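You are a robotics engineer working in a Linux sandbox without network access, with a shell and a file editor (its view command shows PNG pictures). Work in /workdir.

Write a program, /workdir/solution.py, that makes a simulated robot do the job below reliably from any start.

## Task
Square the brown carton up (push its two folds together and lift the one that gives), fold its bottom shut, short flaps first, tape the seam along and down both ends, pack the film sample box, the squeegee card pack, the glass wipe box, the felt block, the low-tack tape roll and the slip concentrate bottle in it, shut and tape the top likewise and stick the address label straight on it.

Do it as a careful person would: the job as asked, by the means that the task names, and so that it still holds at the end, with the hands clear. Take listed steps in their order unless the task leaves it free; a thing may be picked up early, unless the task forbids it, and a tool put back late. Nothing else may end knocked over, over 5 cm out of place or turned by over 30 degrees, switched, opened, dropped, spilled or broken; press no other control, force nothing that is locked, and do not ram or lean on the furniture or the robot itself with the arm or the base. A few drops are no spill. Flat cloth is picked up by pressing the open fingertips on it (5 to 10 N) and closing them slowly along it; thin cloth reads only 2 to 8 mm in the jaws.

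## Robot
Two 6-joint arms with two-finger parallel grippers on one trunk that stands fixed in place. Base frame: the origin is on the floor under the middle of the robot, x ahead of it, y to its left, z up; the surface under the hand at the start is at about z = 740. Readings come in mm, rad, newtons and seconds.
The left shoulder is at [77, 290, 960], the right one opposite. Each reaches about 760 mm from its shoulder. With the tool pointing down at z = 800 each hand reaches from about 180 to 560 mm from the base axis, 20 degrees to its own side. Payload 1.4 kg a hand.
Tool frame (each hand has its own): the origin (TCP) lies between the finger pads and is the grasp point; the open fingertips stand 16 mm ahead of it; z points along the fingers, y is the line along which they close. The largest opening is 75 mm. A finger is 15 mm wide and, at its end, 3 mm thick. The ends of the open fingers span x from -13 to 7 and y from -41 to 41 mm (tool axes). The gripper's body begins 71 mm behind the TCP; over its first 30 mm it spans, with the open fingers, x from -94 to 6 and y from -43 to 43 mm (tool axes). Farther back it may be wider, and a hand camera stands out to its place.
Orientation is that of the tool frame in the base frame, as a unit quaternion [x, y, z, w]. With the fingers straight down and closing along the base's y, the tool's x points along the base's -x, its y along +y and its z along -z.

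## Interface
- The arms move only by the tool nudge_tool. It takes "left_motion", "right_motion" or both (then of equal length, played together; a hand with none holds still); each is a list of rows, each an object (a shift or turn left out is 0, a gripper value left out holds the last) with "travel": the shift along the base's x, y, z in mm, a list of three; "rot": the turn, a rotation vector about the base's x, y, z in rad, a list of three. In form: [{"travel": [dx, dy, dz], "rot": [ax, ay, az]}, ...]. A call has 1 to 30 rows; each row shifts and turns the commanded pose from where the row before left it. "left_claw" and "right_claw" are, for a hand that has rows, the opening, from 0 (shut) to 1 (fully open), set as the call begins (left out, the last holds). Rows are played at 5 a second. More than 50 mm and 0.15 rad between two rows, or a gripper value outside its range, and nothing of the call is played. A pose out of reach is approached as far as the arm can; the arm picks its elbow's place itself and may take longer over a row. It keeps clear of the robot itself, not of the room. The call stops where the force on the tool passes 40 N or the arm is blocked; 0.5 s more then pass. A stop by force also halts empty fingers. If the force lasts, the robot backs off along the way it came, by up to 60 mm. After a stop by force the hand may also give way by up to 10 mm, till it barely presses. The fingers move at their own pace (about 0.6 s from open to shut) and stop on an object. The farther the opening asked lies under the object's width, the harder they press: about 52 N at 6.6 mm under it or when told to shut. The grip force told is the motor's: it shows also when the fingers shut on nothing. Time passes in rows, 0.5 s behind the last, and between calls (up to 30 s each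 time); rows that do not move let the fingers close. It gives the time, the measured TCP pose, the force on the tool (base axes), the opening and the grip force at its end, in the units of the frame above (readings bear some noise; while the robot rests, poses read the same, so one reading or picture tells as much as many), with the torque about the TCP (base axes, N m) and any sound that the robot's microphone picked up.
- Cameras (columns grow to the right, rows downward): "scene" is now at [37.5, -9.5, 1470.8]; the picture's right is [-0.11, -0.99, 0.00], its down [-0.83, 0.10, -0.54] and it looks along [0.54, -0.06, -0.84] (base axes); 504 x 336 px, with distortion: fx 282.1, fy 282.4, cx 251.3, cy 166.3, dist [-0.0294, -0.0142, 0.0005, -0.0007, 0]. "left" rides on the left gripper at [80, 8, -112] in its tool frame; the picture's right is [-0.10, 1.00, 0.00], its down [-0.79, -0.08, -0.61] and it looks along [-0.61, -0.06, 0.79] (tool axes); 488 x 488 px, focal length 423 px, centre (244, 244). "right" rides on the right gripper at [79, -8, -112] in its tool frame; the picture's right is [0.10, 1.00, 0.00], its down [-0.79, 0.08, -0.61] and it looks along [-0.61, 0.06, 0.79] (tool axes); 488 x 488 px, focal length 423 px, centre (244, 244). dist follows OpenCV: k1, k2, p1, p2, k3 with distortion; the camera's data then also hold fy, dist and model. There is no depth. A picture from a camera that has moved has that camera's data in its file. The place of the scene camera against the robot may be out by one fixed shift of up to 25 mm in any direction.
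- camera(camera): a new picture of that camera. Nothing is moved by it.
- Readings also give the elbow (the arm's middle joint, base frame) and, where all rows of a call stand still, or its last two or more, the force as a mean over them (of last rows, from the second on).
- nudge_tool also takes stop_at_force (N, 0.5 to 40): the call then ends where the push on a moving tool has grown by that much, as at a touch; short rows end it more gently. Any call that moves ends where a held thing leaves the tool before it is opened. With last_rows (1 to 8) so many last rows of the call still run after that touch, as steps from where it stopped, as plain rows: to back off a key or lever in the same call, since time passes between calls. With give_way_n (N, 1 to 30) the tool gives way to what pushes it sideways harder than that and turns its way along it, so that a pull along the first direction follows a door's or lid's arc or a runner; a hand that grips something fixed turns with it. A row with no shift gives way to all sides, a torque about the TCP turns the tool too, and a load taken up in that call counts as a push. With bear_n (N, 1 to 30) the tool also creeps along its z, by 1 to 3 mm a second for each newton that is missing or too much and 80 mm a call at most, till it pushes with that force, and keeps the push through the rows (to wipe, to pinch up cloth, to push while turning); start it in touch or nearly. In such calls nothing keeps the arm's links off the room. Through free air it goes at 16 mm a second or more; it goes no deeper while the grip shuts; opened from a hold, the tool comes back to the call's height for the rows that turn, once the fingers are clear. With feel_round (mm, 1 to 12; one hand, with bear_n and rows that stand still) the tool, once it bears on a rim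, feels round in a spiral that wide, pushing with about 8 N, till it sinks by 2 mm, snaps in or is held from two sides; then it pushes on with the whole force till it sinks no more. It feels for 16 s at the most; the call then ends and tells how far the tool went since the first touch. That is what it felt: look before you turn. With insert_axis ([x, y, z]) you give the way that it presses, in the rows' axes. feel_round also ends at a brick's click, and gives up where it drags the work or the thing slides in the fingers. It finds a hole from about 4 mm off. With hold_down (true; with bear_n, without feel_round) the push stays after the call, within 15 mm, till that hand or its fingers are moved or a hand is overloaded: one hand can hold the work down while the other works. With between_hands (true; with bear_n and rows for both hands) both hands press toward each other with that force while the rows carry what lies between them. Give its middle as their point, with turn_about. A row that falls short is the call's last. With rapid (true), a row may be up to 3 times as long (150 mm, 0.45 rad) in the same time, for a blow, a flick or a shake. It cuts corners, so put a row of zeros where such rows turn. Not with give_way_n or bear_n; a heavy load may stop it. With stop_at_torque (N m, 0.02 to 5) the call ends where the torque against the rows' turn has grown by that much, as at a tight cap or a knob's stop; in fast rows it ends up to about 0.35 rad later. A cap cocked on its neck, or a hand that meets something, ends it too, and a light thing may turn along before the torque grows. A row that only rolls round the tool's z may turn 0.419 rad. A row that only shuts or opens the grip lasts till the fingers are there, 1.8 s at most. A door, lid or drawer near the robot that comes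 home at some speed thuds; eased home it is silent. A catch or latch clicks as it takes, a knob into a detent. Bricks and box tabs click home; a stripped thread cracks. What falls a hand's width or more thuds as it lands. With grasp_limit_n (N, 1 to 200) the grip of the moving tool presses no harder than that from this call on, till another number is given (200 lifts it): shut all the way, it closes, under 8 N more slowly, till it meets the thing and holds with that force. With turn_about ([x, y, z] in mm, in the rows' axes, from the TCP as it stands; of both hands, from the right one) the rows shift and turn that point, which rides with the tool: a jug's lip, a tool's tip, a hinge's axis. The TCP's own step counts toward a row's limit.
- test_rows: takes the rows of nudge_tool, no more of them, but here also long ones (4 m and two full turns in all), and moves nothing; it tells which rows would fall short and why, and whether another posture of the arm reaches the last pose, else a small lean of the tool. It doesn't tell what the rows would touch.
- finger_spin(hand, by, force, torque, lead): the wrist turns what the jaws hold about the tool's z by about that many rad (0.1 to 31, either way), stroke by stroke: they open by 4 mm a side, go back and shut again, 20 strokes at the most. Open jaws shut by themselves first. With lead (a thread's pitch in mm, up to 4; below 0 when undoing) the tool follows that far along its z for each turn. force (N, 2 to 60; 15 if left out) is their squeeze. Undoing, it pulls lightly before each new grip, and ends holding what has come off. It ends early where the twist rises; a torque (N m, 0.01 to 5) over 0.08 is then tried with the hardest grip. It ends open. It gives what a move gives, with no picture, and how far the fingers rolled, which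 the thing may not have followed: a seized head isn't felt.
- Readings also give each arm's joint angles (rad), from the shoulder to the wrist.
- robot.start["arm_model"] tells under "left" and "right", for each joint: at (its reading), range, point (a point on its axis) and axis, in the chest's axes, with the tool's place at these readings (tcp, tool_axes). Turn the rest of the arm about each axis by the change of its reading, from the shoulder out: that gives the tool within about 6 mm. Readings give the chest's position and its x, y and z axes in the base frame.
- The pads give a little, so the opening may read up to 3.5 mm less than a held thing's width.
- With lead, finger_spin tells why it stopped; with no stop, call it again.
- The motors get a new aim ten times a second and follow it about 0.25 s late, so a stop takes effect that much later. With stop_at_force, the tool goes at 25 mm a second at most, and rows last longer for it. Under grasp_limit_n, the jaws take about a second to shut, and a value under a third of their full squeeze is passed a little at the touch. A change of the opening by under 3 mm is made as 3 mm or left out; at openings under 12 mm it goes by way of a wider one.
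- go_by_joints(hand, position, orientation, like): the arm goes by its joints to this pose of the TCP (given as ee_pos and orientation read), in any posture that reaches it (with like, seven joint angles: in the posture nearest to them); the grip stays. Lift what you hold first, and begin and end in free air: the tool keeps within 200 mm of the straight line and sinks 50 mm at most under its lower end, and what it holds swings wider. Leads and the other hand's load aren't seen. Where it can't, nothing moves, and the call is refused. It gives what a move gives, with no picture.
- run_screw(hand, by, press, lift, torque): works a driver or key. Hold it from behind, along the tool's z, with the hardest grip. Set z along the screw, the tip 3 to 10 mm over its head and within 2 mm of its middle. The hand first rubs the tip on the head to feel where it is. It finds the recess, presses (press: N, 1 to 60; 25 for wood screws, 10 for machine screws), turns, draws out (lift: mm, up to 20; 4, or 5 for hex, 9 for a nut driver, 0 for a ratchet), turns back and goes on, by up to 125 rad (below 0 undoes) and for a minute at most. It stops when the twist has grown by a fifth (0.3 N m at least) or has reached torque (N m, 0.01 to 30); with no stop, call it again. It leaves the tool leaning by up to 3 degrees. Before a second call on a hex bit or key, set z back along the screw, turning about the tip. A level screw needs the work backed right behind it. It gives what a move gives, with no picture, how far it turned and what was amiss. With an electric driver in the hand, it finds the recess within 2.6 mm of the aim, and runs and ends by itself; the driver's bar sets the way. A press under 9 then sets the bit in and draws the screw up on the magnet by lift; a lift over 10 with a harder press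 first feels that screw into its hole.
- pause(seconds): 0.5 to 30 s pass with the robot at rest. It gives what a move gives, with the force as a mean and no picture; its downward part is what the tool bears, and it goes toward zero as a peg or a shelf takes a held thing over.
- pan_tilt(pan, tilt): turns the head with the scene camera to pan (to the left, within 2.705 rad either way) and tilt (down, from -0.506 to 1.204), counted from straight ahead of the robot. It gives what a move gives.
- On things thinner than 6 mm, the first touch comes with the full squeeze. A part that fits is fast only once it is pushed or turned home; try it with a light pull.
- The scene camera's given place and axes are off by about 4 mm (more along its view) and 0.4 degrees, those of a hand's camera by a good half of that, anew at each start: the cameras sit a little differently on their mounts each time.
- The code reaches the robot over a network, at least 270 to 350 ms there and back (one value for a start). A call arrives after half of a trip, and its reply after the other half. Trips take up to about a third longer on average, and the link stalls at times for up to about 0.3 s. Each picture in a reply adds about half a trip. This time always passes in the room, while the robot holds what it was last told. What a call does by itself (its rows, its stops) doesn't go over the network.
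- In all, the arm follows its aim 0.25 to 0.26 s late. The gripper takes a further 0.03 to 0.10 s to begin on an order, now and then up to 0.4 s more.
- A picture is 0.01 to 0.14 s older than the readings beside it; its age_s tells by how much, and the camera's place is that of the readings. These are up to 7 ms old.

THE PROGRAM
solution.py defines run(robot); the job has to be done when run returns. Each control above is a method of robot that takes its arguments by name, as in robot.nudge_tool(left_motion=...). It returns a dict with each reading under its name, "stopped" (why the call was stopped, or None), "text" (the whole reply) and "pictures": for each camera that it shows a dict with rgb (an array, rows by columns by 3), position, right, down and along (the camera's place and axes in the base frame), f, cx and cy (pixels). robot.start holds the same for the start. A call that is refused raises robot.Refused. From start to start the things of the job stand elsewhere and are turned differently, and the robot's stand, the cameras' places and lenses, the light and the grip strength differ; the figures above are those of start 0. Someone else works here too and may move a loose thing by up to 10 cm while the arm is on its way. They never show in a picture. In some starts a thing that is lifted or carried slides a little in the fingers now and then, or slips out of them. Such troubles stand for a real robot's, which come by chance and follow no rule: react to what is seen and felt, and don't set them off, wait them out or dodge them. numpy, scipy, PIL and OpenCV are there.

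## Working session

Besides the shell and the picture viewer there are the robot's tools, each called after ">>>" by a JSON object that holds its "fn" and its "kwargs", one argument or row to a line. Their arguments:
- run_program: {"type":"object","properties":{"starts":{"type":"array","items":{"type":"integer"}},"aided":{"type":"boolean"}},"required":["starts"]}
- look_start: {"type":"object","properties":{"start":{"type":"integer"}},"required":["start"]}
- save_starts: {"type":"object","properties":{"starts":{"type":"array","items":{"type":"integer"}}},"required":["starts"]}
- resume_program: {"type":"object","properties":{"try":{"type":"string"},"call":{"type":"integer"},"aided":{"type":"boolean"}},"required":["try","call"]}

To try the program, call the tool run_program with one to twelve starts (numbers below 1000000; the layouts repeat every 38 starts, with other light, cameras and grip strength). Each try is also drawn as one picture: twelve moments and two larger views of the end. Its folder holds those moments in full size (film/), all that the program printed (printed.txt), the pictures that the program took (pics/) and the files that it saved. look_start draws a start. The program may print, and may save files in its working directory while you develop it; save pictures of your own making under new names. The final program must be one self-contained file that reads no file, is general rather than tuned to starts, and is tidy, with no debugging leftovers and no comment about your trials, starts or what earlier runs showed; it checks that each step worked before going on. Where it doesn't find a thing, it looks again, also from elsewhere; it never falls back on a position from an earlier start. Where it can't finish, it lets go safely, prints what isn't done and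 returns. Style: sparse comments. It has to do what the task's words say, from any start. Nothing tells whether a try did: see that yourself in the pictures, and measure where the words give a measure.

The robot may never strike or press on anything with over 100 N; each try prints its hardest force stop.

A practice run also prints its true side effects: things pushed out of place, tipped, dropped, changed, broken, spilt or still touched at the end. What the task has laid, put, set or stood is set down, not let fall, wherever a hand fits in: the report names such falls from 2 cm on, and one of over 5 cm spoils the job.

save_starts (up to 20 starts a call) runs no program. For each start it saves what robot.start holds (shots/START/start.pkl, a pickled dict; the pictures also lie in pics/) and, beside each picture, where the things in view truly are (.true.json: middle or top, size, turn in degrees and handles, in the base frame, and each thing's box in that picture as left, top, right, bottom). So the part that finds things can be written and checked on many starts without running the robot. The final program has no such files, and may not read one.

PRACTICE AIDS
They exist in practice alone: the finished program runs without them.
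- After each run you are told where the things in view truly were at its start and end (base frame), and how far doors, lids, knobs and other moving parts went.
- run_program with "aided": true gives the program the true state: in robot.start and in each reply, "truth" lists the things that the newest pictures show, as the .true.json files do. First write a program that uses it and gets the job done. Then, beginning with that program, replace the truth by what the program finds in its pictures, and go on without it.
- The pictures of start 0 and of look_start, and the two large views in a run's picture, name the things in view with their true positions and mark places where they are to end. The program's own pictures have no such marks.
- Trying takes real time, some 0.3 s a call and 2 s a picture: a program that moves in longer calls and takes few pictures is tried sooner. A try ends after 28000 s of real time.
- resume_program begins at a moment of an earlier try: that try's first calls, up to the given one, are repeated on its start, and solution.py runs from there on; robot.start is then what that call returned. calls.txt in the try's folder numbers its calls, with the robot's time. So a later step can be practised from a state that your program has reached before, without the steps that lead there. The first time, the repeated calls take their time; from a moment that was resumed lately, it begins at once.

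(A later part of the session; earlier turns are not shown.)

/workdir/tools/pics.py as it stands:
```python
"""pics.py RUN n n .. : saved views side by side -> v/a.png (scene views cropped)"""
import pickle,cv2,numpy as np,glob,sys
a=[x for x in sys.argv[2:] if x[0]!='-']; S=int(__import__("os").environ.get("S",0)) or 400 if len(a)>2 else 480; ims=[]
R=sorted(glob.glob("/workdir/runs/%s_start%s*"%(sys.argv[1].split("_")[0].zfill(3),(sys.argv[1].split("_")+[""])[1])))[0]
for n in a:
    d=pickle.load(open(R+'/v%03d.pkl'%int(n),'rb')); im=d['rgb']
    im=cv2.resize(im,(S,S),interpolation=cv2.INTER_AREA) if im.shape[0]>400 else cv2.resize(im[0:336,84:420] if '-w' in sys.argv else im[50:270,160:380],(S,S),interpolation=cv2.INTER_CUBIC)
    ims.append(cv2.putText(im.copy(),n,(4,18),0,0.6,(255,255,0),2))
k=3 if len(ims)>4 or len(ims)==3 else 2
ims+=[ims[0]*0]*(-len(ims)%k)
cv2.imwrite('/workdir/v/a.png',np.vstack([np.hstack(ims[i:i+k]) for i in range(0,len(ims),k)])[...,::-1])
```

```bash
cd /workdir; sed -n '/def pin(self/,$p' src/fold.py
```

```text
    def pin(self, poses, force):
        b = self.bot
        b.move(left=poses[1], speed=80)
        b.settle('left', within=2)
        b.move(left=poses[2:], press={'left': -force * EZ}, speed=35)
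        self.note('pinned') #DEV

    def unpin(self, poses):
        self.bot.move(left=poses[1::-1], press={'left': np.zeros(3)}, speed=80)

    def bear(self, h, steps, force):
        """Bring a flap down under the hand's flank; gives the poses passed, which are all unless it jammed or was missed."""
        b = self.bot
        b.settle(h, within=2.5)
        b.move(**{h: steps[0][0]}, speed=50)
        for begin, end in ((1, 3), (3, 5), (5, 7), (7, 10)):
            b.arm[h].contact = steps[end - 2][1]
            stop = b.move(**{h: [T for T, _, _ in steps[begin:end]]}, press={h: force * steps[end - 1][2]}, speed=35)
            self.note('press') #DEV
            if stop or not -42 < b.error(h)[2] < 22:
                return [T for T, _, _ in steps[:end - 1]]
        return [T for T, _, _ in steps]

    def ease(self, h, passed, above):
        back = passed[-2:2:-1] + [shifted(passed[min(2, len(passed) - 1)], 15 * EZ), above]
        self.bot.move(**{h: back}, press={h: np.zeros(3)}, speed=90)
        self.bot.arm[h].contact = TIP

    def fold_short(self, wall, end, dwell):
        b = self.bot
        h, *_, sweep, steps = self.choose(self.soles(wall, end, SIDES, [0]), 'fold a short %s flap' % end, -8)
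        self.alone(h, sweep[0], claw={h: 0})
        if not self.stirred():
            passed = self.bear(h, steps, 5.5)
            if len(passed) == len(steps):
                b.pause(dwell)
                self.box.flaps[wall, end] = rad(50)
            self.ease(h, passed, sweep[0])

    def long_ways(self, wall, end, pins, besides=()):
        return self.pairs(self.soles(wall, end, ['right'], (-15, -45, -70)), pins, besides)

    def fold_long(self, end, near, first, second):
        """Fold both long flaps with the right hand, while the left pins the near short flap and then the first long one."""
        b, box = self.bot, self.box
        what = 'fold the long %s flaps' % end
        *_, sweep, steps, pin = self.choose(self.long_ways(first, end, self.pins(near, end, first)), what, -8)
        self.together(left=pin[0], right=sweep[0], claw={'left': 0, 'right': 0})
        if self.stirred():
            return
        self.pin(pin, 3.5)
        passed = self.bear('right', steps, 8.0)
        self.unpin(pin)
        if len(passed) == len(steps):
            box.flaps.update({(first, end): rad(90), (near, end): rad(90)})
            self.survey()
            pin = self.choose(self.long_ways(second, end, self.pins(first, end, second), sweep), what, -8)[-1]
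            b.travel(left=pin[0])
            self.pin(pin, 6.5)
            self.ease('right', passed, sweep[0])
            self.survey()
            *_, sweep, steps, _ = self.choose(self.long_ways(second, end, [(25, pin[-1:])]), what, -8)
            b.travel(right=sweep[0])
            passed = self.bear('right', steps, 8.0)
            if len(passed) == len(steps):
                b.pause(15)
                box.flaps[second, end] = rad(52)
            self.unpin([pin[0], shifted(pin[1], 10 * EZ)])
            box.flaps[first, end] = rad(52)
        self.ease('right', passed, sweep[0])

    def straddles(self, wall, end, depth):
        b, box = self.bot, self.box
        C, rest = box.crease(wall, end), {'carton': [box.flap(w, end) for w in LONG]}
        for h, side, lean in itertools.product(SIDES, (1, -1), range(-45, 46, 5)):
            R = facing((math.sin(rad(lean)), 0, -math.cos(rad(lean))), side * EX)
            poses = [C @ pointed((0.5 * depth * math.tan(rad(lean)), -15, z), R) for z in (65, 20, 0, -depth)]
            score = b.merit(h, poses, skip=['carton', 'arm'], opening=60)
            if score > -10:
                yield min(score, b.merit(h, poses, skip=['arm'], opening=60, instead=rest) + 8) - 0.1 * abs(lean), h, lean, poses

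    def break_crease(self, wall, end, depth, gap, dwell):
        """With a finger each side of the wall, bend the flap well past level so that it stays down."""
        b, box = self.bot, self.box
        h, _, (above, touch, level, deep) = self.choose(self.straddles(wall, end, depth), 'set the %s %s flap' % (wall, end), -8)
        self.alone(h, above, claw={h: 60})
        if self.stirred():
            return
        b.settle(h, within=2)
        b.move(**{h: [touch, level]}, press={h: -7 * EZ}, speed=50)
        self.note('level') #DEV
        if b.error(h)[2] < 15:
            b.move(**{h: deep}, press={h: -6 * EZ}, speed=40)
            self.note('deep') #DEV
            b.move(**{h: shifted(deep, 8 * box.crease(wall, end)[:3, 1])}, claw={h: gap}, press={h: -4 * EZ}, least=2, rest=2)
            self.note('squeezed') #DEV
            b.pause(dwell)
            b.move(**{h: deep}, claw={h: 60}, least=2, rest=1)
            box.flaps[wall, end] = rad(87)
        b.move(**{h: [level, above]}, press={h: np.zeros(3)}, speed=90)
```

```bash
cd /workdir; export OMP_NUM_THREADS=1; python3 tools/pics.py 101_167 114 118 120 121 122 126 ; cp v/a.png v/a1.png; python3 tools/pics.py 101_170 97 99 101 107 109 ; cp v/a.png v/a2.png; W=170 tools/lg 101_173 'CK move it' 'TROUBLE' | grep -v 'press\|tips\|clasp' | head -50
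```

```text
CK move it to be taped 1212s call +589
survey v109 1218s 0.93 0.85 107 at 422,-84,794 y-42 sh89
CK shut top 1218s call +591
 choose fold a short top flap [0.9, 'right', 0, 200, 30]
survey v110 1224s 0.95 0.82 93 at 422,-84,794 y-42 sh89
survey v111 1245s 0.93 0.82 102 at 421,-84,794 y-42 sh89 Rt51/?
CK shut top 1245s call +603
 choose set the right top flap [4.8, 'right', -20]
survey v112 1250s 0.93 0.81 89 at 422,-84,794 y-42 sh89 Rt51/?
 level 1254s nobox | r e-10,3,0 F-2,0,9 
 deep 1256s nobox | r e-10,2,27 F-6,-2,19 
 squeezed 1258s nobox | r e-3,-3,27 F-5,-2,16 
survey v113 1281s 0.93 0.82 103 at 419,-77,794 y-41 sh89 Rt62/?
CK shut top 1281s call +614
 choose set the right top flap [3.6, 'right', -15]
survey v114 1287s 0.92 0.82 97 at 419,-78,794 y-41 sh89 Rt62/?
 level 1291s nobox | r e-11,0,-1 F-2,0,8 
 deep 1293s nobox | r e-10,-1,26 F-5,-1,18 
 squeezed 1294s nobox | r e-4,-5,26 F-4,-2,15 
survey v115 1318s 0.92 0.82 103 at 422,-81,794 y-40 sh89 Rt64/?
CK shut top 1318s call +625
 choose set the right top flap [5.1, 'right', -20]
survey v116 1324s 0.91 0.82 97 at 422,-81,794 y-40 sh89 Rt64/?
 level 1330s nobox | r e-11,-2,0 F-2,0,9 
 deep 1332s nobox | r e-7,-5,26 F-5,-2,19 
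 squeezed 1334s nobox | r e-5,-4,27 F-5,-2,16 
survey v117 1357s 0.92 0.82 106 at 423,-81,794 y-38 sh89 Rt64/?
CK shut top 1357s call +638
 choose set the right top flap [0.9, 'right', -10]
survey v118 1363s 0.93 0.82 97 at 424,-81,794 y-39 sh89 Rt64/?
 level 1369s nobox | r e-10,-1,-2 F-2,1,9 
 deep 1371s nobox | r e-8,-2,25 F-4,0,18 
 squeezed 1372s nobox | r e-4,-4,25 F-3,-1,15 
survey v119 1396s 0.91 0.83 107 at 425,-81,794 y-38 sh89 Rt65/?
CK shut top 1396s call +651
 choose set the right top flap [0.7, 'right', -30]
survey v120 1402s 0.93 0.82 101 at 426,-81,794 y-38 sh89 Rt65/?
 level 1407s nobox | l e-3,-1,0 F0,0,0 r e-13,-1,1 F-3,-1,9 
 deep 1409s nobox | l e-3,-1,0 F0,0,0 r e4,-12,23 F-5,-4,16 
 squeezed 1410s nobox | l e-3,-1,0 F0,0,0 r e8,-13,25 F-5,-5,15 
survey v121 1434s 0.92 0.81 101 at 429,-81,794 y-37 sh89 Rt65/?
CK shut top 1434s call +663
 choose set the right top flap [-0.2, 'right', -45]
survey v122 1439s 0.93 0.81 99 at 429,-82,794 y-37 sh89 Rt65/?
 level 1446s nobox | l e-3,-1,0 F0,0,0 r e-10,-1,3 F-3,-1,9 
 deep 1447s nobox | l e-3,-1,0 F0,0,0 r e0,1,7 F-2,0,8 
 squeezed 1449s nobox | l e-3,-1,0 F0,0,0 r e4,10,22 F-5,-1,12 
survey v123 1472s 0.90 0.81 99 at 434,-70,794 y-36 sh89 Rt66/?
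CK shut top 1472s call +676
 choose set the right top flap [-0.4, 'right', -35]
```

View /workdir/v/a1.png

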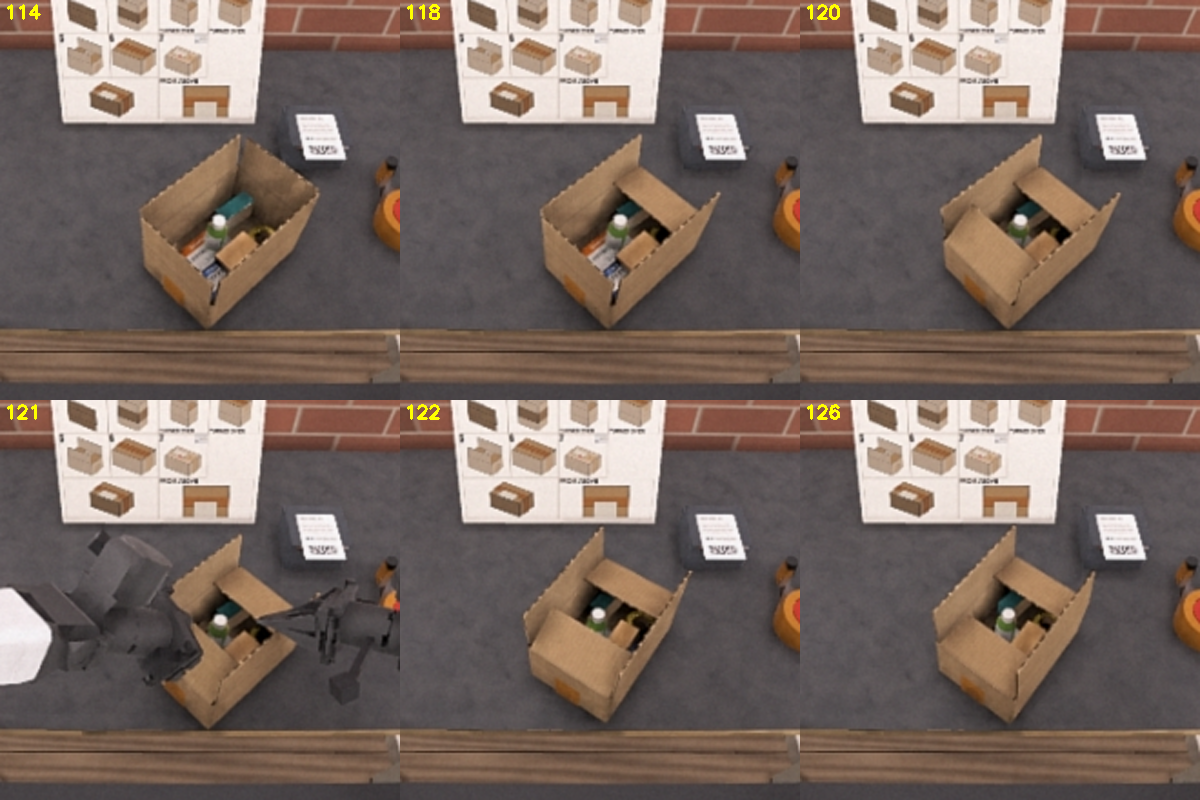

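View /workdir/v/a2.png

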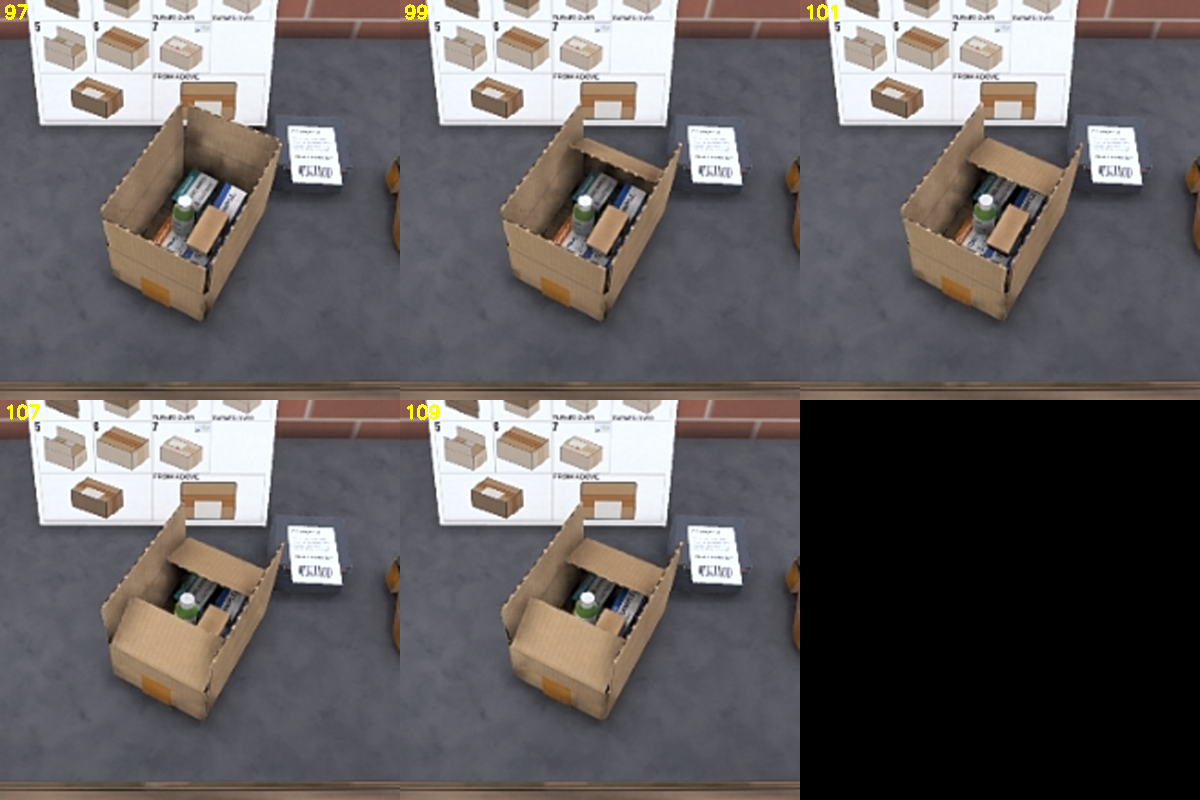

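```bash
cd /workdir; cat src/pack.py
```

```text
# ---------------------------------------------------------------- packing

class Good:
    """A thing to pack. Its pose is the middle of its underside, x along its long side; its colour begins at the height grey."""

    def __init__(self, name, hue, printed, *rests, grey=0.0):
        self.name, self.hue, self.printed, self.rests, self.grey = name, hue, printed, rests, grey
        self.pose = None
        self.lie(rests[0])

    def lie(self, rest):
        """Take on a way of lying: its size, its slot on the carton's floor, and its grip as lean, place along and height of the fingertips."""
        size, slot, grip = self.rest = rest
        self.size, self.slot, self.grip = vec(*size), vec(*slot), grip
        self.is_round, self.wide = size[0] == size[1], min(size[1] + 22, 75)

    def grips(self):
        length, _, height = self.size
        low = itertools.product((0, -10, -20, 20, 32, 42, 48), [0] if length < 80 else [0, -0.25 * length], [max(7, height / 3)])
        return [self.grip, *low] + [(56, 0, 42)] * int(height > 60)

    def solid(self, P=None):
        half = self.size / 2
        return block(self.pose if P is None else P, (-half[0], -half[1], 0), (half[0], half[1], self.size[2]))

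    def body(self):
        return beads([self.solid(np.eye(4))], 18)

    def hand(self, kind):
        """Balls that fill the open hand at a grip and above it."""
        return np.concatenate([placed(T, hand_balls('left', self.wide)) for T in (grip_on(*kind), hover(grip_on(*kind)))])

    def shape(self, P):
        x, y, height = self.size * (0.5, 0.5, 1)
        return [drum(P, x, 0, height) if self.is_round else cuboid(*block(P, (-x, -y, self.grey), (x, y, height)))]


class Bottle(Good):
    def shape(self, P):
        radius, length = self.size.min() / 2, self.size.max()
        B = P if self.is_round else P @ pose((-length / 2, 0, radius), rot(EY, math.pi / 2))
        return [drum(B, radius, 0, 50), drum(B, 10.5, 50, length)]


def all_goods():
    """In packing order."""
    return [Good('glass wipe box', (180, 16, 0.25), True, ((70, 48, 28), (70, 23, 0), (35, -8, 8)), ((70, 28, 48), (70, 34, 0), (35, -8, 24))),
            Good('low-tack tape roll', (50, 7, 0.35), False, ((52, 52, 19), (72, -31, 0), (35, -5, 7))),
            Good('squeegee card pack', (22, 6, 0.4), True, ((88, 54, 18), (-18, 20, 0), (8, 30, 6))),
            Good('film sample box', (219, 12, 0.33), True, ((140, 36, 36), (-30, -29, 0), (0, 34, 21))),
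            Good('felt block', (33, 5, 0.25), False, ((70, 36, 24), (-2, -28, 36), (0, 4, 8)), grey=16),
            Bottle('slip concentrate bottle', (95, 20, 0.25), True, ((34, 34, 71), (0, 19, 18), (0, 0, 24)), ((71, 34, 34), (-5, 19, 18), (0, 3, 8)))]


def grip_on(lean, along, height):
    return pointed((along, 0, height), leaning(0, rad(lean), math.pi))


def hover(T):
    return shifted(T, 8 * EZ - 62 * T[:3, 2])


class Packing:
    def place_good(self, good, P):
        good.pose = P
        self.bot.solids[good.name] = [good.solid()]

    def find_good(self, good, h):
        """Look at a good from close by; True if it lies about where it was thought to."""
        before = place_of(good.pose)
        x = self.confirm(h, good.name, lambda x: good.shape(level(*x)), lambda view: good_colours(view, good, good.pose[:3, 3]),
                         before, (8, 8, 1e-3 if good.is_round else 0.1))
        if x is not None:
            self.place_good(good, level(*x))
        return x is not None and norm((x - before) * (1, 1, 60)) < 15

    def waiting(self):
        return [good for good in self.goods if good.name not in self.done]

    def besides(self, *names):
        return [solid for name, group in self.bot.solids.items() if name not in names for solid in group]

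    def without_goods(self):
        return self.supposing(self.box, [good.name for good in self.goods])

    def best_grip(self, good, kinds=None, G=None):
        """How best to take a good that lies at G with the left hand: a score, its frame for that grip, and the grip."""
        G, best = good.pose if G is None else G, (-100, None, None)
        outward = heading_of(G[:3, 3] - foot('left')) - heading_of(G[:3, 0])
        turns = outward + np.radians([0, 25, -25, 50, -50, 80, -80]) if good.is_round else (0, math.pi)
        for turn, kind in itertools.product(turns, kinds or good.grips()):
            P = G @ pose(R=rot(EZ, turn))
            T, cost = P @ grip_on(*kind), 0.1 * abs(kind[0]) + 0.05 * abs(kind[1]) + abs(wrap(turn - outward))
            if 14 - cost > best[0] and solve_arm('left', T)[1] > -0.03:
                score = self.bot.merit('left', [T, hover(T), shifted(T, 40 * EZ)], 14, skip=['arm', 'table', good.name], opening=good.wide)
                best = max(best, (score - cost, P, kind), key=rating)
        return best

    def holding(self, good):
        return abs(self.bot.width('left') - good.size[1] + 1.5) < 5

    def take(self, good, P, kind):
        """Grasp and lift a good; False if it has been moved meanwhile or is not in the fingers."""
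        b, grip = self.bot, grip_on(*kind)
        self.alone('left', hover(P @ grip), claw={'left': good.wide})
        b.settle('left', within=2)
        before = good.pose
        if not self.find_good(good, 'left'):
            return False
        T = good.pose @ inv(before) @ P @ grip
        b.move(left=shifted(T, (good.size[2] + 8 - kind[2]) * EZ), speed=80)
        b.settle('left', within=2, tries=2)
        stop = b.move(left=T, speed=50)
        if not stop and norm(b.error('left')) < 9:
            b.settle('left', within=2.5, tries=1)
            b.move(claw={'left': 0}, rest=4, grasp_limit_n=25)
        self.note('gripped w%.1f' % b.width('left')) #DEV
        if not self.holding(good):
            b.move(claw={'left': good.wide}, rest=2)
            b.move(left=[shifted(T, (good.size[2] + 8 - kind[2]) * EZ), hover(T)], speed=90)
            return False
        del b.solids[good.name]
        b.arm['left'].grasp(0.6, np.zeros(3), placed(inv(grip), good.body()), good.wide)
        b.move(left=shifted(T, 40 * EZ), speed=90)
        return True

    def let_go(self, good, P):
        self.bot.arm['left'].release()
        self.bot.move(claw={'left': good.size[1] + 8}, rest=2)
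        self.place_good(good, P)

    def access(self, good):
        """Balls that fill the room which the hand needs at a good."""
        with self.without_goods():
            _, P, kind = self.best_grip(good)
        return np.zeros((0, 4)) if P is None else placed(P, good.hand(kind))

    def free_spots(self, good):
        """Places on the table for a good, out of the carton's way and if possible out of the way to the other goods."""
        fixed, body = self.besides(*[other.name for other in self.goods]), good.body()[:, :3]
        needed = np.concatenate([self.zone] + [self.access(other) for other in self.waiting() if other is not good])
        for reach, bearing, turn in itertools.product(range(270, 675, 25), range(-27, 75, 5), (0, 30, -30)):
            P = pose(foot('left') + reach * rot(EZ, rad(bearing)) @ EX, rot(EZ, rad(bearing + turn)))
            solid, points = good.solid(P), apply(P, body)
            room = min(self.on_table(points), 20)
            if room > 0 and self.off_work([solid]) > 6 and distances(points, fixed).min() > 28:
                hindrance = np.clip(8 - (distances(needed[:, :3], [solid]) - needed[:, 3]).min(), 0, 25)
                yield room - 0.6 * hindrance - 0.05 * abs(turn) + 5e-4 * good.grip[0] * reach, P

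    def lane(self, good, aside):
        """Places on the table along which a good can slide to where the left hand can take it, or else just aside."""
        start, origin = good.pose[:3, 3], np.array((20, 12))
        grid = start + 20.0 * np.stack(np.meshgrid(np.arange(-20, 12), np.arange(-12, 32), [0], indexing='ij'), -1)[:, :, 0]
        body = grid[:, :, None] + beads([good.solid()], 20)[:, :3] - start
        room = distances(body, self.besides(good.name)).min(-1) - 10
        fixed = distances(body, self.besides(*[other.name for other in self.goods])).min(-1) - 10
        reach = [np.linalg.norm(grid - foot(h), axis=-1) for h in SIDES]
        edge = np.minimum(body[..., :2] - self.bounds[0], self.bounds[1] - body[..., :2]).min((-1, -2))
        toll = 1 + np.clip(25 - room, 0, 40) ** 2 / 60 + 30 * (np.minimum(*reach) > 725)
        toll[(fixed < min(5, fixed[tuple(origin)] - 1)) | (edge < min(15, edge[tuple(origin)] - 1))] = 1e4
        cost, steps = np.full(toll.shape, 1e4), np.hypot(*np.mgrid[-1:2, -1:2])
        cost[tuple(origin)] = 0
        for _ in range(70):
            cost = np.minimum(cost, ndimage.grey_erosion(cost, structure=-steps, mode='nearest') + toll)
        ends = (reach[0] < 680) & (grid[..., 1] > self.pack_spot[1] + 110) if aside else reach[0] < 620
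        for cell in sorted(np.argwhere(ends & (cost < 1e4) & (cost > 4) & (room > 12)), key=lambda cell: cost[tuple(cell)])[:200]:
            G = shifted(good.pose, grid[tuple(cell)] - start)
            if self.off_work([good.solid(G)]) > 12 if aside else all(self.best_grip(good, G=shifted(G, k * EX))[0] > 3 for k in (15, 0)):
                cost, cells = np.pad(cost, 1, constant_values=1e5), []
                while (cell != origin).any():
                    cells.insert(0, grid[tuple(cell)])
                    cell = cell + np.unravel_index(np.argmin(cost[cell[0]:cell[0] + 3, cell[1]:cell[1] + 3] + steps), (3, 3)) - 1
                return cells
        return []

    def drags(self, good, aside=False):
        """Ways to draw a good along its lane with a fingertip on its top; they lose a point for each place left out."""
        b, lane = self.bot, self.lane(good, aside) if good.size[2] < good.size[0] else []
        for h, lean, roll, veer in itertools.product(SIDES, (35, 48, 60, 15), (180, 120, -120), (0, 20, -20)) if lane else []:
            onward = unit(lane[min(2, len(lane) - 1)] - good.pose[:3, 3])
            top = (good.size[2] + 3) * EZ - onward * (19 if good.is_round else 0.2 * good.size[1])
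            T, *path = (pointed(spot + top, leaning(heading_of(spot - foot(h)) + rad(veer), rad(lean), rad(roll))) for spot in [good.pose[:3, 3], *lane])
            if b.merit(h, [T, shifted(T, 35 * EZ)], skip=['arm', good.name], opening=0) > 2:
                path = list(itertools.takewhile(lambda U: b.merit(h, [U], skip=['arm', good.name], opening=0) > 0, path))
                if path:
                    yield len(path) - len(lane) - 3 * (h == 'right') - 0.01 * (abs(lean - 35) + abs(veer)), h, lean, roll, T, path

    def drag(self, good, aside=False):
        b = self.bot
        h, _, _, T, path = self.choose(self.drags(good, aside), 'reach the ' + good.name, -40)
        self.alone(h, shifted(T, 35 * EZ), claw={h: 0})
        before = good.pose[:3, 3]
        if not self.find_good(good, h):
            return
        off = good.pose[:3, 3] - before
        b.move(**{h: shifted(T, off + 12 * EZ)}, speed=60)
        b.settle(h)
        b.move(**{h: shifted(T, off)}, speed=30)
        b.move(press={h: -4.5 * EZ}, least=3)
        for k in range(0, len(path), 3):
            stop = b.move(**{h: [shifted(U, off * 0.7 ** (k + i)) for i, U in enumerate(path[k:k + 3])]}, speed=50)
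            self.note('dragged') #DEV
            if stop or b.error(h)[2] < -12 or norm(b.error(h)) > 25:
                break
        self.place_good(good, shifted(good.pose, (b.at(h)[:3, 3] - T[:3, 3] - off) * (1, 1, 0)))
        b.move(press={h: np.zeros(3)}, least=2)
        b.move(**{h: shifted(b.aim(h), 35 * EZ)}, speed=80)
        self.find_good(good, h)
        if distances(np.array(path)[:, :3, 3], [other.solid() for other in self.waiting() if other is not good]).min() < good.size[0] / 2 + 20:
            self.take_stock()

    def shifts(self, good, ready):
        """Ways to lift a good on to a free spot, grouped by the other goods that would have to go first."""
        others, spots = [other for other in self.waiting() if other is not good], list(self.free_spots(good))
        solids, groups = [other.solid() for other in others], collections.defaultdict(list)
        room, spots = np.array([spot[0] for spot in spots]), np.array([spot[1] for spot in spots]).reshape(-1, 4, 4)

        def reached(kind):
            return np.array([solve_arm('left', T)[1] > 0.05 for T in spots @ grip_on(*kind)], bool)
        apart, later, handy = gaps_to(solids, good.body(), spots) - 15, gaps_to(solids, good.hand(good.grip), spots) - 4, reached(good.grip)
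        if ready:
            room, spots, apart = room[handy], spots[handy], np.minimum(apart, later)[:, handy]
        else:
            room = room - 15 * ~(handy & (later > 2).all(0))
        for kind in good.grips():
            score, P, _ = self.best_grip(good, [kind])
            gaps = np.minimum(apart, gaps_to(solids, good.hand(kind), spots))
            if score < -6:
                with self.without_goods():
                    score, P, _ = self.best_grip(good, [kind])
                gaps = gaps if score < -6 else np.minimum(gaps, gaps_to(solids, good.hand(kind), P[None]) - 4)
            for k in np.flatnonzero(reached(kind)) if score >= -6 else []:
                hinder = tuple(other for other, gap in zip(others, gaps[:, k]) if gap < 2)
                groups[hinder].append((room[k] + score + 0.5 * gaps[gaps[:, k] >= 2, k].min(initial=15), (P, kind, spots[k])))
        return groups

    def plan_shifts(self, good, ready, later=()):
        """Moves that get a good to a free spot, or to one from which it can be packed, with those of the goods that hinder it first."""
        packing = {'packing': standing(*self.pack_spot, 'top').solids()}

        def rated(bound, way):
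            _, kind, Q = way
            with self.without_goods():
                room = self.bot.merit('left', [Q @ grip_on(*kind), hover(Q @ grip_on(*kind))], skip=['arm', 'table'], opening=good.wide, instead=packing)
                handy = room > 2 and (not ready or self.best_grip(good, [good.grip], Q)[0] > 2)
            return bound + 0.5 * min(room - 15, 0) if handy else -1e3
        groups, zone, places = self.shifts(good, ready), self.zone, [(other, other.pose) for other in self.waiting()]
        usable = [hinder for hinder in groups if len(hinder + later) <= 2 and not set(hinder) & set(later)]
        for hinder in sorted(usable, key=lambda hinder: 50 * len(hinder) - max(groups[hinder], key=rating)[0])[:4]:
            score, way = lazy_best(groups[hinder], rated, 200)
            if score <= -1e3:
                continue
            P, kind, Q = way
            self.zone = np.r_[zone, placed(P, good.hand(kind)), placed(Q, np.r_[good.body(), good.hand(kind), good.hand(good.grip if ready else kind)])]
            plans = []
            for other in hinder:
                plans.append(self.plan_shifts(other, False, (*later, good)))
                for moved, _, _, spot in plans[-1]:
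                    self.place_good(moved, spot)
            self.zone = zone
            for other, place in places:
                self.place_good(other, place)
            if all(plans):
                return sum(plans, []) + [(good, *way)]
        return []

    def shift_good(self, good, ready=False):
        b = self.bot
        with self.without_goods():
            graspable = self.best_grip(good)[0] >= -6
        plan = graspable and self.plan_shifts(good, ready)
        if not plan:
            return self.drag(good, aside=graspable and not ready)
        for moved, P, kind, Q in plan:
            print('   shift', moved.name, kind, moved.pose[:2, 3], '->', Q[:2, 3]) #DEV
            if ready and self.best_grip(good, [good.grip])[0] >= -3 or not self.take(moved, P, kind):
                return
            T = Q @ grip_on(*kind)
            b.travel(left=shifted(T, 40 * EZ))
            b.move(left=shifted(T, 12 * EZ), speed=80)
            b.settle('left', within=2, tries=1)
            b.move(left=T, speed=30)
            self.let_go(moved, Q)
            b.move(left=hover(T), speed=100)

    def floor(self):
        """Frame on the carton's floor, x along it and away from the left shoulder."""
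        B = self.box.pose
        x = B[:3, 0] * np.sign(B[:3, 0] @ (B[:3, 3] - foot('left')))
        return pose(apply(B, (0, 0, -RIM['left'])), np.column_stack([x, cross(EZ, x), EZ]))

    def way_in(self, good, K):
        """Tool poses from above the flaps down to the good's slot, each with the most room."""
        b = self.bot
        lean, along, height = good.grip
        spot = good.slot + (along, 0, height)
        cant = rot(EX, math.asin(np.sign(spot[1]) * max(0, abs(spot[1]) + good.size[1] / 2 - 42) / 80))
        path = [K @ pointed(spot + 3 * EZ, cant @ leaning(0, rad(lean), math.pi))]
        while apply(path[0], b.arm['left'].holds[:, :3])[:, 2].min() < TABLE + 205:
            def options():
                for dx, dy, tilt in itertools.product((0, -4, 4, -9, 9), (0, -0.25 * spot[1] * (len(path) > 2)), (0, -3, 3, 7)):
                    if len(path) > 1 or not tilt:
                        T = K @ pointed(spot + (dx, dy, 22), cant @ leaning(0, rad(lean + tilt), math.pi))
                        score = b.merit('left', [T], 18, skip=['arm', *[g.name for g in self.goods]], opening=good.size[1] + 8)
                        yield score - 0.05 * (abs(dx) + abs(tilt)), vec(dx, dy, 22), tilt, T
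            score, step, tilt, T = max(options(), key=rating)
            spot, lean = spot + step, lean + tilt
            path.insert(0, T)
        return path

    def pack(self, good):
        b = self.bot
        for _ in range(10):
            self.bring(self.pack_spot, 40)
            self.zone = beads(self.box.solids(), 30)
            score, P, kind = self.best_grip(good, [good.grip])
            if score < -3:
                self.shift_good(good, ready=True)
            elif self.take(good, P, kind):
                break
        else:
            raise Trouble('could not take the ' + good.name)
        self.survey()
        K = self.floor()
        path = self.way_in(good, K)
        b.travel(left=path[0])
        self.shot('carried', 'left') #DEV
        if self.stirred():
            raise Trouble('the carton has been moved')
        b.move(left=path[1:3], speed=60)
        b.settle('left', within=2)
        b.move(left=path[3:-2], speed=45)
        b.settle('left', within=2.5, tries=1)
        b.move(left=path[-2:], speed=30)
        self.note('in') #DEV
        if not self.holding(good) or b.error('left')[2] > 20:
            b.move(left=path[-2::-1], speed=60)
            raise Trouble('the %s has not got down to its place' % good.name)
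        self.let_go(good, K @ pose(good.slot))
        b.move(left=path[-2::-1], speed=80)
        self.survey()
        for packed in self.goods if good is self.goods[-1] else []:
            b.solids.pop(packed.name, None)
```

```bash
cd /workdir; export OMP_NUM_THREADS=1; for s in 167 170 173; do echo == $s; W=150 tools/lg 101_$s 'CK turn it' 'CK move it' | grep -v 'press\|tips\|clasp\|^survey' | head -64; done; python3 tools/pics.py 101_173 109 111 113 123
```

```text
== 167
CK turn it over 623s call +278
 choose reach the glass wipe box [-0.1, 'left', 48, 180]
 confirm v59 0.73 0.98 [676. 62. 754.]
 dragged 638s nobox | l e-17,2,-25 F1,-1,0 
 confirm v60 0.87 0.97 [678. 60. 754.]
 choose reach the glass wipe box [-0.1, 'left', 48, -120]
 confirm v61 0.84 0.98 [679. 60. 754.]
 >> [653.8] the left forearm leant on something, up to 7 N
 dragged 654s nobox | l e-13,3,-14 F-4,0,5 r e-3,1,0 F0,0,0 
 >> [655.0] the left forearm leant on something, up to 6 N
 confirm v62 0.45 1.00 [702. 14. 754.]
 poster [730.08, 28.7, -0.0, 0.52, 422.8, 304.31]
 stock v64 glass 1.65 [675 63] 
 stock v64 low-t 1.86 [310 397] 
 stock v64 squee 1.78 [478 325] 
 stock v64 film 1.81 [595 400] 
 stock v64 felt 1.68 [360 251] 
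 stock v64 slip 1.57 [700 281] 
 choose move the carton [26.4]
 choose reach the glass wipe box [-0.2, 'left', 60, 180]
 confirm v67 0.71 0.98 [670. 66. 754.]
 dragged 702s nobox | l e-14,2,-23 F2,-1,1 
 confirm v68 0.86 0.97 [674. 64. 754.]
 choose reach the glass wipe box [-0.3, 'left', 48, 120]
 confirm v69 0.76 0.98 [674. 63. 754.]
 dragged 717s nobox | l e-17,1,-26 F0,-1,1 
 confirm v70 0.66 0.93 [673. 69. 754.]
 choose reach the glass wipe box [-0.5, 'left', 60, 120]
 confirm v71 0.13 0.37 [688. 68. 754.]
 poster [730.4, 28.7, -0.0, 0.52, 423.06, 304.18]
 stock v73 glass 1.39 [682 101] 
 stock v73 low-t 1.86 [310 397] 
 stock v73 squee 1.80 [477 325] 
 stock v73 film 1.81 [595 400] 
 stock v73 felt 1.79 [360 251] 
 stock v73 slip 1.59 [700 282] 
 choose reach the glass wipe box [-0.2, 'left', 35, 120]
 confirm v74 0.59 0.74 [653. 81. 754.]
 choose reach the glass wipe box [0.0, 'left', 35, -120]
 confirm v75 0.78 0.98 [654. 81. 754.]
 dragged 752s nobox | l e10,-11,10 F0,-1,6 r e-3,0,0 F0,0,0 
 dragged 753s nobox | l e10,-12,10 F-1,-1,7 r e-3,0,0 F0,0,0 
 confirm v76 0.83 0.99 [567. 162. 754.]
 shift glass wipe box (0, 0, np.float64(9.333333333333334)) [566.9 161.8] -> [519.7 202.3]
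 confirm v77 0.53 0.65 [551. 174. 754.]
 poster [730.42, 28.74, -0.01, 0.52, 423.12, 304.17]
 stock v79 glass 1.45 [560 166] 
 stock v79 low-t 1.86 [310 397] 
 stock v79 squee 1.81 [477 324] 
 stock v79 film 1.81 [595 400] 
 stock v79 felt 1.78 [360 251] 
 stock v79 slip 1.58 [700 281] 
 shift glass wipe box (0, 0, np.float64(16.0)) [560.1 166.1] -> [509.5 162.6]
 confirm v80 0.92 0.96 [559. 170. 764.]
 gripped w27.0 788s nobox | l e-2,1,-6 F1,1,-1 r e-3,0,0 F0,0,0 
 confirm v81 0.96 0.96 [515. 161. 764.]
 gripped w27.0 810s nobox | r e-3,1,0 F0,0,0 
 carried v83 w 27.0
 in 826s nobox | r e-3,1,0 F0,0,0 
CK glass wipe box 832s call +402
 confirm v86 0.92 0.97 [311. 398. 750.]
 gripped w49.8 848s nobox | r e-4,1,0 F0,0,0 
 carried v88 w 49.8
 in 868s nobox | r e-4,1,0 F0,0,0 
== 170
CK turn it over 722s call +319
 confirm v64 0.95 0.96 [494. 484. 754.]
 gripped w46.8 736s nobox | r e-4,2,-2 F0,0,-2 
 carried v66 w 46.8
 in 753s nobox | r e-5,2,-2 F0,0,-2 
CK glass wipe box 759s call +338
 confirm v69 0.77 0.91 [477. 389. 750.]
 gripped w49.7 770s nobox | r e-5,2,-2 F0,0,-2 
 carried v71 w 49.7
 in 789s nobox | l e2,-4,7 F-1,1,2 r e-5,2,-2 F0,0,-2 
CK low-tack tape roll 795s call +356
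 confirm v74 0.97 0.99 [371. 500. 749.]
 gripped w52.8 813s nobox | r e-6,2,-2 F0,0,-2 
 carried v76 w 52.8
 in 832s nobox | r e-6,2,-2 F0,0,-2 
CK squeegee card pack 838s call +381
 confirm v79 0.83 0.87 [433. 314. 758.]
 gripped w35.5 854s nobox | l e-3,0,-2 F0,0,-1 r e-6,3,-2 F0,0,-2 
 carried v81 w 35.5
 in 874s nobox | l e0,-1,13 F0,0,5 r e-6,3,-2 F-1,0,-2 
CK film sample box 880s call +406
 confirm v84 0.96 0.99 [292. 347. 760.]
 gripped w35.8 893s nobox | r e-6,2,-2 F-1,0,-2 
 carried v86 w 35.8
 in 907s nobox | l e0,0,9 F0,0,4 r e-6,2,-2 F-1,0,-2 
CK felt block 912s call +424
 shift slip concentrate bottle (20, 0, np.float64(23.666666666666668)) [589.9 272.4] -> [352.8 264. ]
 confirm v89 0.82 0.94 [584. 271. 783.]
 gripped w33.1 924s nobox | l e-2,0,-3 F1,0,-1 r e-6,3,-2 F-1,0,-2 
 confirm v90 0.89 0.95 [355. 264. 783.]
 gripped w33.0 943s nobox | r e-6,3,-2 F-1,0,-2 
 carried v92 w 33.0
 in 958s nobox | r e-6,3,-2 F-1,0,-2 
CK slip concentrate bottle 963s call +453
 choose move the carton [20.1]
CK move it to be taped 989s call +467
== 173
CK turn it over 898s call +407
 confirm v73 0.97 0.99 [401. 445. 754.]
 gripped w46.7 914s nobox | r e-5,3,0 F-1,0,0 
 carried v75 w 46.7
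 in 933s nobox | l e0,0,3 F-1,1,2 r e-6,3,0 F-1,0,0 
CK glass wipe box 939s call +429
 confirm v78 0.96 0.99 [500. 364. 750.]
 gripped w50.9 952s nobox | r e-6,4,0 F-1,0,0 
 carried v80 w 50.9
 in 970s nobox | l e0,-1,5 F-1,1,2 r e-6,4,0 F-1,0,0 
CK low-tack tape roll 976s call +449
 confirm v83 0.97 1.00 [487. 170. 749.]
 gripped w52.8 991s nobox | l e-4,0,-4 F0,0,-1 r e-6,4,0 F-1,0,0 
 carried v85 w 52.8
 in 1008s nobox | r e-7,4,0 F-1,0,0 
CK squeegee card pack 1014s call +471
 choose reach the film sample box [0.0, 'left', 35, 180]
 confirm v88 0.72 0.97 [606. 228. 758.]
 dragged 1028s nobox | l e4,-5,1 F2,-1,3 r e-7,4,0 F-1,0,0 
 confirm v89 0.79 0.97 [572. 240. 758.]
 shift film sample box (-10, 0, np.float64(12.0)) [571.9 239.7] -> [342.5 450.2]
 confirm v90 0.98 0.99 [580. 236. 758.]
 gripped w57.8 1044s nobox | l e-8,3,-6 F-1,0,0 r e-7,4,0 F-1,0,0 
 shift film sample box (-20, np.float64(-35.0), np.float64(12.0)) [580.2 236.2] -> [342.5 450.2]
 confirm v91 0.98 0.98 [578. 238. 758.]
 gripped w35.7 1060s nobox | r e-7,4,0 F-1,0,0 
 confirm v92 0.98 0.99 [346. 450. 758.]
 gripped w35.7 1083s nobox | r e-7,4,0 F-1,0,0 
 carried v94 w 35.7
 in 1103s nobox | r e-7,4,0 F-1,0,0 
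CK film sample box 1109s call +531
 confirm v97 0.97 0.99 [345. 370. 760.]
 gripped w35.7 1125s nobox | r e-7,4,0 F-1,0,0 
 carried v99 w 35.7
 in 1143s nobox | r e-7,4,0 F-1,0,0 
CK felt block 1149s call +554
 confirm v102 0.91 0.95 [422. 270. 783.]
 gripped w33.1 1164s nobox | l e-2,-3,-1 F0,1,-1 r e-7,4,0 F-1,0,0 
 carried v104 w 33.1
 in 1180s nobox | r e-7,4,0 F-1,0,0 
CK slip concentrate bottle 1186s call +576
 choose move the carton [22.1]
CK move it to be taped 1212s call +589
```

View /workdir/v/a.png

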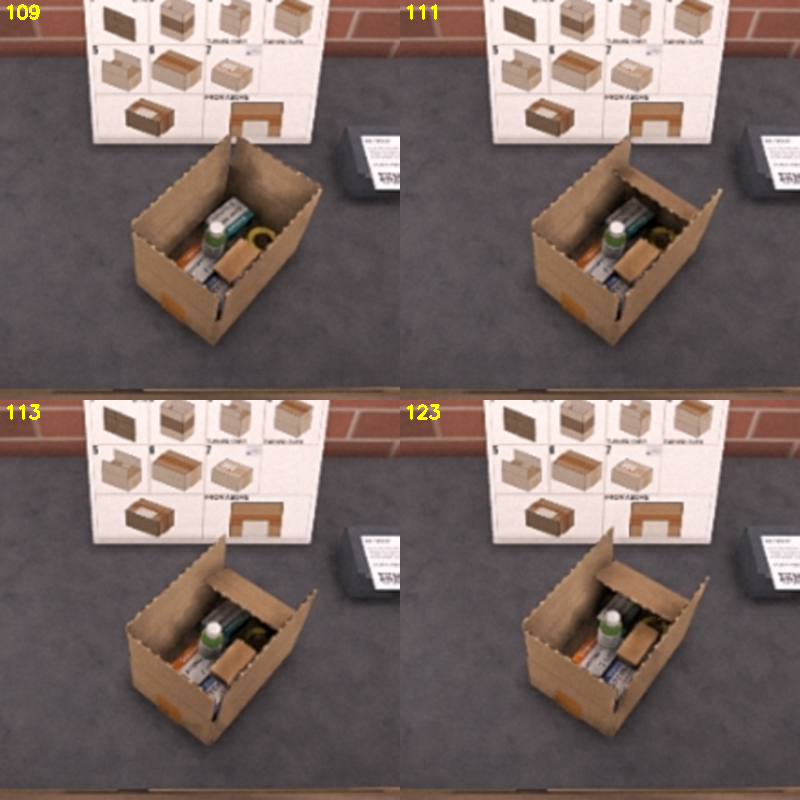

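```bash
cd /workdir; export OMP_NUM_THREADS=1; cat tools/ckl.py; ls runs/101_start167/ck_* | head -30 | xargs -n1 basename | tr '\n' ' '; echo; for r in runs/100_start* runs/101_start*; do echo -n "$(basename $r): "; awk '/CK move it/{f=1} f&&/^survey/{match($0,/[LR]t[0-9]+\/[0-9?]+( Rt[0-9]+\/[0-9?]+)?/); s=substr($0,RSTART,RLENGTH)} f&&/choose fold the long/{print s; exit}' $r/log.txt; done; echo; W=150 tools/lg 101_173 'TROUBLE|top flaps do not' 'CK gun top' | grep -v 'press\|tips\|clasp' | tail -32
```

```text
"""ckl(file): a Job restored from a checkpoint, without robot"""
exec(open('/workdir/tools/lib.py').read())
import glob
def ckl(pat):
    f=sorted(glob.glob('/workdir/runs/'+pat))[0]; d=pickle.load(open(f,'rb'))
    j=Job.__new__(Job); b=j.bot=Bot.__new__(Bot); b.arm={}; b.shroud=[]; b.heard=''; b.most_rows=26
    for h in SIDES: b.arm[h]=Arm.__new__(Arm); b.arm[h].__dict__.update(d['arm'][h])
    b.solids=d['solids']; j.__dict__.update(d['job']); j.box=Carton(None,0); j.box.__dict__.update(d['box']); j.goods=all_goods()
    for g,e in zip(j.goods,d['goods']): g.pose=e['pose']
    j.mind_carton(); return j
print=builtins.print
ck_102.8_-0.833_208.2_look-round.pkl ck_102.8_-0.833_208.2_plan-the-work.pkl ck_1054.1_0.641_204.6_slip-concentrate-bottle.pkl ck_1079.8_0.349_316.5_move-it-to-be-taped.pkl ck_1086.6_-0.810_207.0_shut-top.pkl ck_1111.7_-0.812_209.9_shut-top.pkl ck_1149.6_-0.813_209.8_shut-top.pkl ck_1177.5_-0.813_207.5_shut-top.pkl ck_1209.5_-0.815_207.2_shut-top.pkl ck_1261.3_-0.813_206.6_shut-top.pkl ck_131.2_0.323_208.1_make-room.pkl ck_1320.8_-0.813_207.6_shut-top.pkl ck_1376.7_-0.815_207.5_shut-top.pkl ck_1429.2_-0.812_207.8_shut-top.pkl ck_1489.5_-0.817_208.2_shut-top.pkl ck_1549.2_-0.813_206.0_shut-top.pkl ck_1605.1_-0.812_208.2_shut-top.pkl ck_1662.8_-0.812_208.8_shut-top.pkl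 ck_1722.0_-0.812_207.2_shut-top.pkl ck_1773.5_0.784_352.3_trouble.pkl ck_1783.3_-0.808_207.4_shut-top.pkl ck_1844.4_-0.812_206.9_shut-top.pkl ck_1899.6_-0.810_206.6_shut-top.pkl ck_1957.2_-0.808_206.8_shut-top.pkl ck_199.4_-0.218_427.9_square-the-carton-up.pkl ck_2017.0_-0.806_205.8_shut-top.pkl ck_2075.6_-0.806_206.7_shut-top.pkl ck_2135.0_-0.805_206.8_shut-top.pkl ck_2191.7_-0.808_206.8_shut-top.pkl ck_2248.0_-0.808_206.6_shut-top.pkl 
100_start77: Lt50/? Rt87/?
100_start78: Lt49/? Rt86/?
100_start80: Lt50/? Rt87/?
100_start81: Lt50/? Rt86/?
100_start82: Lt50/? Rt86/?
100_start84: Lt50/? Rt86/?
100_start85: Lt49/? Rt87/?
100_start86: Lt50/? Rt86/?
100_start87: Lt50/? Rt86/?
100_start88: Lt51/? Rt86/?
100_start89: Lt50/? Rt86/?
100_start90: Lt46/? Rt87/?
101_start152: Lt50/? Rt87/?
101_start155: 101_start159: Lt45/? Rt87/?
101_start167: Lt49/? Rt72/?
101_start168: Lt77/? Rt86/?
101_start169: Lt50/? Rt86/?
101_start170: Lt44/? Rt72/?
101_start171: Lt49/? Rt86/?
101_start172: Lt50/? Rt86/?
101_start173: Lt49/? Rt76/?
101_start174: Lt50/? Rt86/?
101_start185: Lt54/? Rt86/?

survey v232 3309s 0.92 0.82 109 at 432,-77,794 y-43 sh89 Ft-5/? Rt67/?
CK shut top 3309s call +1320
 choose set the right top flap [4.7, 'right', -10]
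survey v233 3314s 0.93 0.81 107 at 432,-77,794 y-43 sh89 Ft-5/? Rt67/?
 level 3319s nobox | l e-4,0,-1 F0,1,-2 r e-11,-1,-17 F0,0,4 
 deep 3320s nobox | l e-4,0,-1 F-1,0,-2 r e-11,-1,1 F-2,0,9 
 squeezed 3322s nobox | l e-4,0,-2 F0,0,-2 r e-15,4,3 F-2,1,7 
survey v234 3346s 0.95 0.83 98 at 429,-74,794 y-43 sh89 Ft-5/? Rt76/?
CK shut top 3346s call +1331
 choose fold a short top flap [12.4, 'right', 0, 160, -30]
survey v235 3352s 0.95 0.87 51 at 429,-75,794 y-43 sh89 Ft-5/? Rt76/?
survey v236 3374s 0.94 0.90 109 at 429,-75,794 y-43 sh89 Ft-5/? Lt49/? Rt76/?
CK shut top 3374s call +1342
 choose fold the long top flaps [5.6, -15, 20, -60, 20, -20, 45, -90]
survey v237 3381s 0.94 0.84 60 at 429,-74,794 y-43 sh89 Ft-5/? Lt49/? Rt76/?
 pinned 3390s nobox | r e-3,1,2 F-1,0,-2 
survey v238 3411s 0.90 0.91 128 at 422,-83,794 y-32 sh89 Ft-5/? Bt41/? Lt90/? Rt81/?
CK shut top 3411s call +1359
 choose fold the long top flaps [5.6, -45, -20, 90, 32, -20, 55, -90]
survey v239 3418s 0.90 0.88 52 at 422,-80,794 y-31 sh89 Ft-5/? Bt41/? Lt90/? Rt81/?
 pinned 3426s nobox | l e-3,3,-6 F-1,1,4 r e-4,1,-2 F-5,-2,2 
survey v240 3437s 0.90 0.97 41 at 419,-87,794 y-35 sh89 Ft-5/? Bt90/? Lt90/? Rt81/?
 choose fold the long top flaps [-0.6, -45, 160, 90, 85, 0, 45, -90]
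 pinned 3447s nobox | l e-4,4,2 F-6,4,13 r e-8,-6,-12 F-7,-2,12 
survey v241 3450s 0.79 0.92 49 at 424,-88,794 y-34 sh89 Ft-5/? Bt90/? Lt90/? Rt81/?
 choose fold the long top flaps [0.3, -70, 160, 90]
survey v242 3488s 0.93 0.94 117 at 418,-88,794 y-36 sh90 Ft50/? Bt51/? Lt90/? Rt81/?
CK shut top 3488s call +1393
 confirm v243 0.86 0.94 [ 400. -527. 769.]
 gun gripped w21.7 3500s nobox | 
 grip v244 [-1.8 0.6 -1.6 0. ]
CK gun top 3503s call +1402
```

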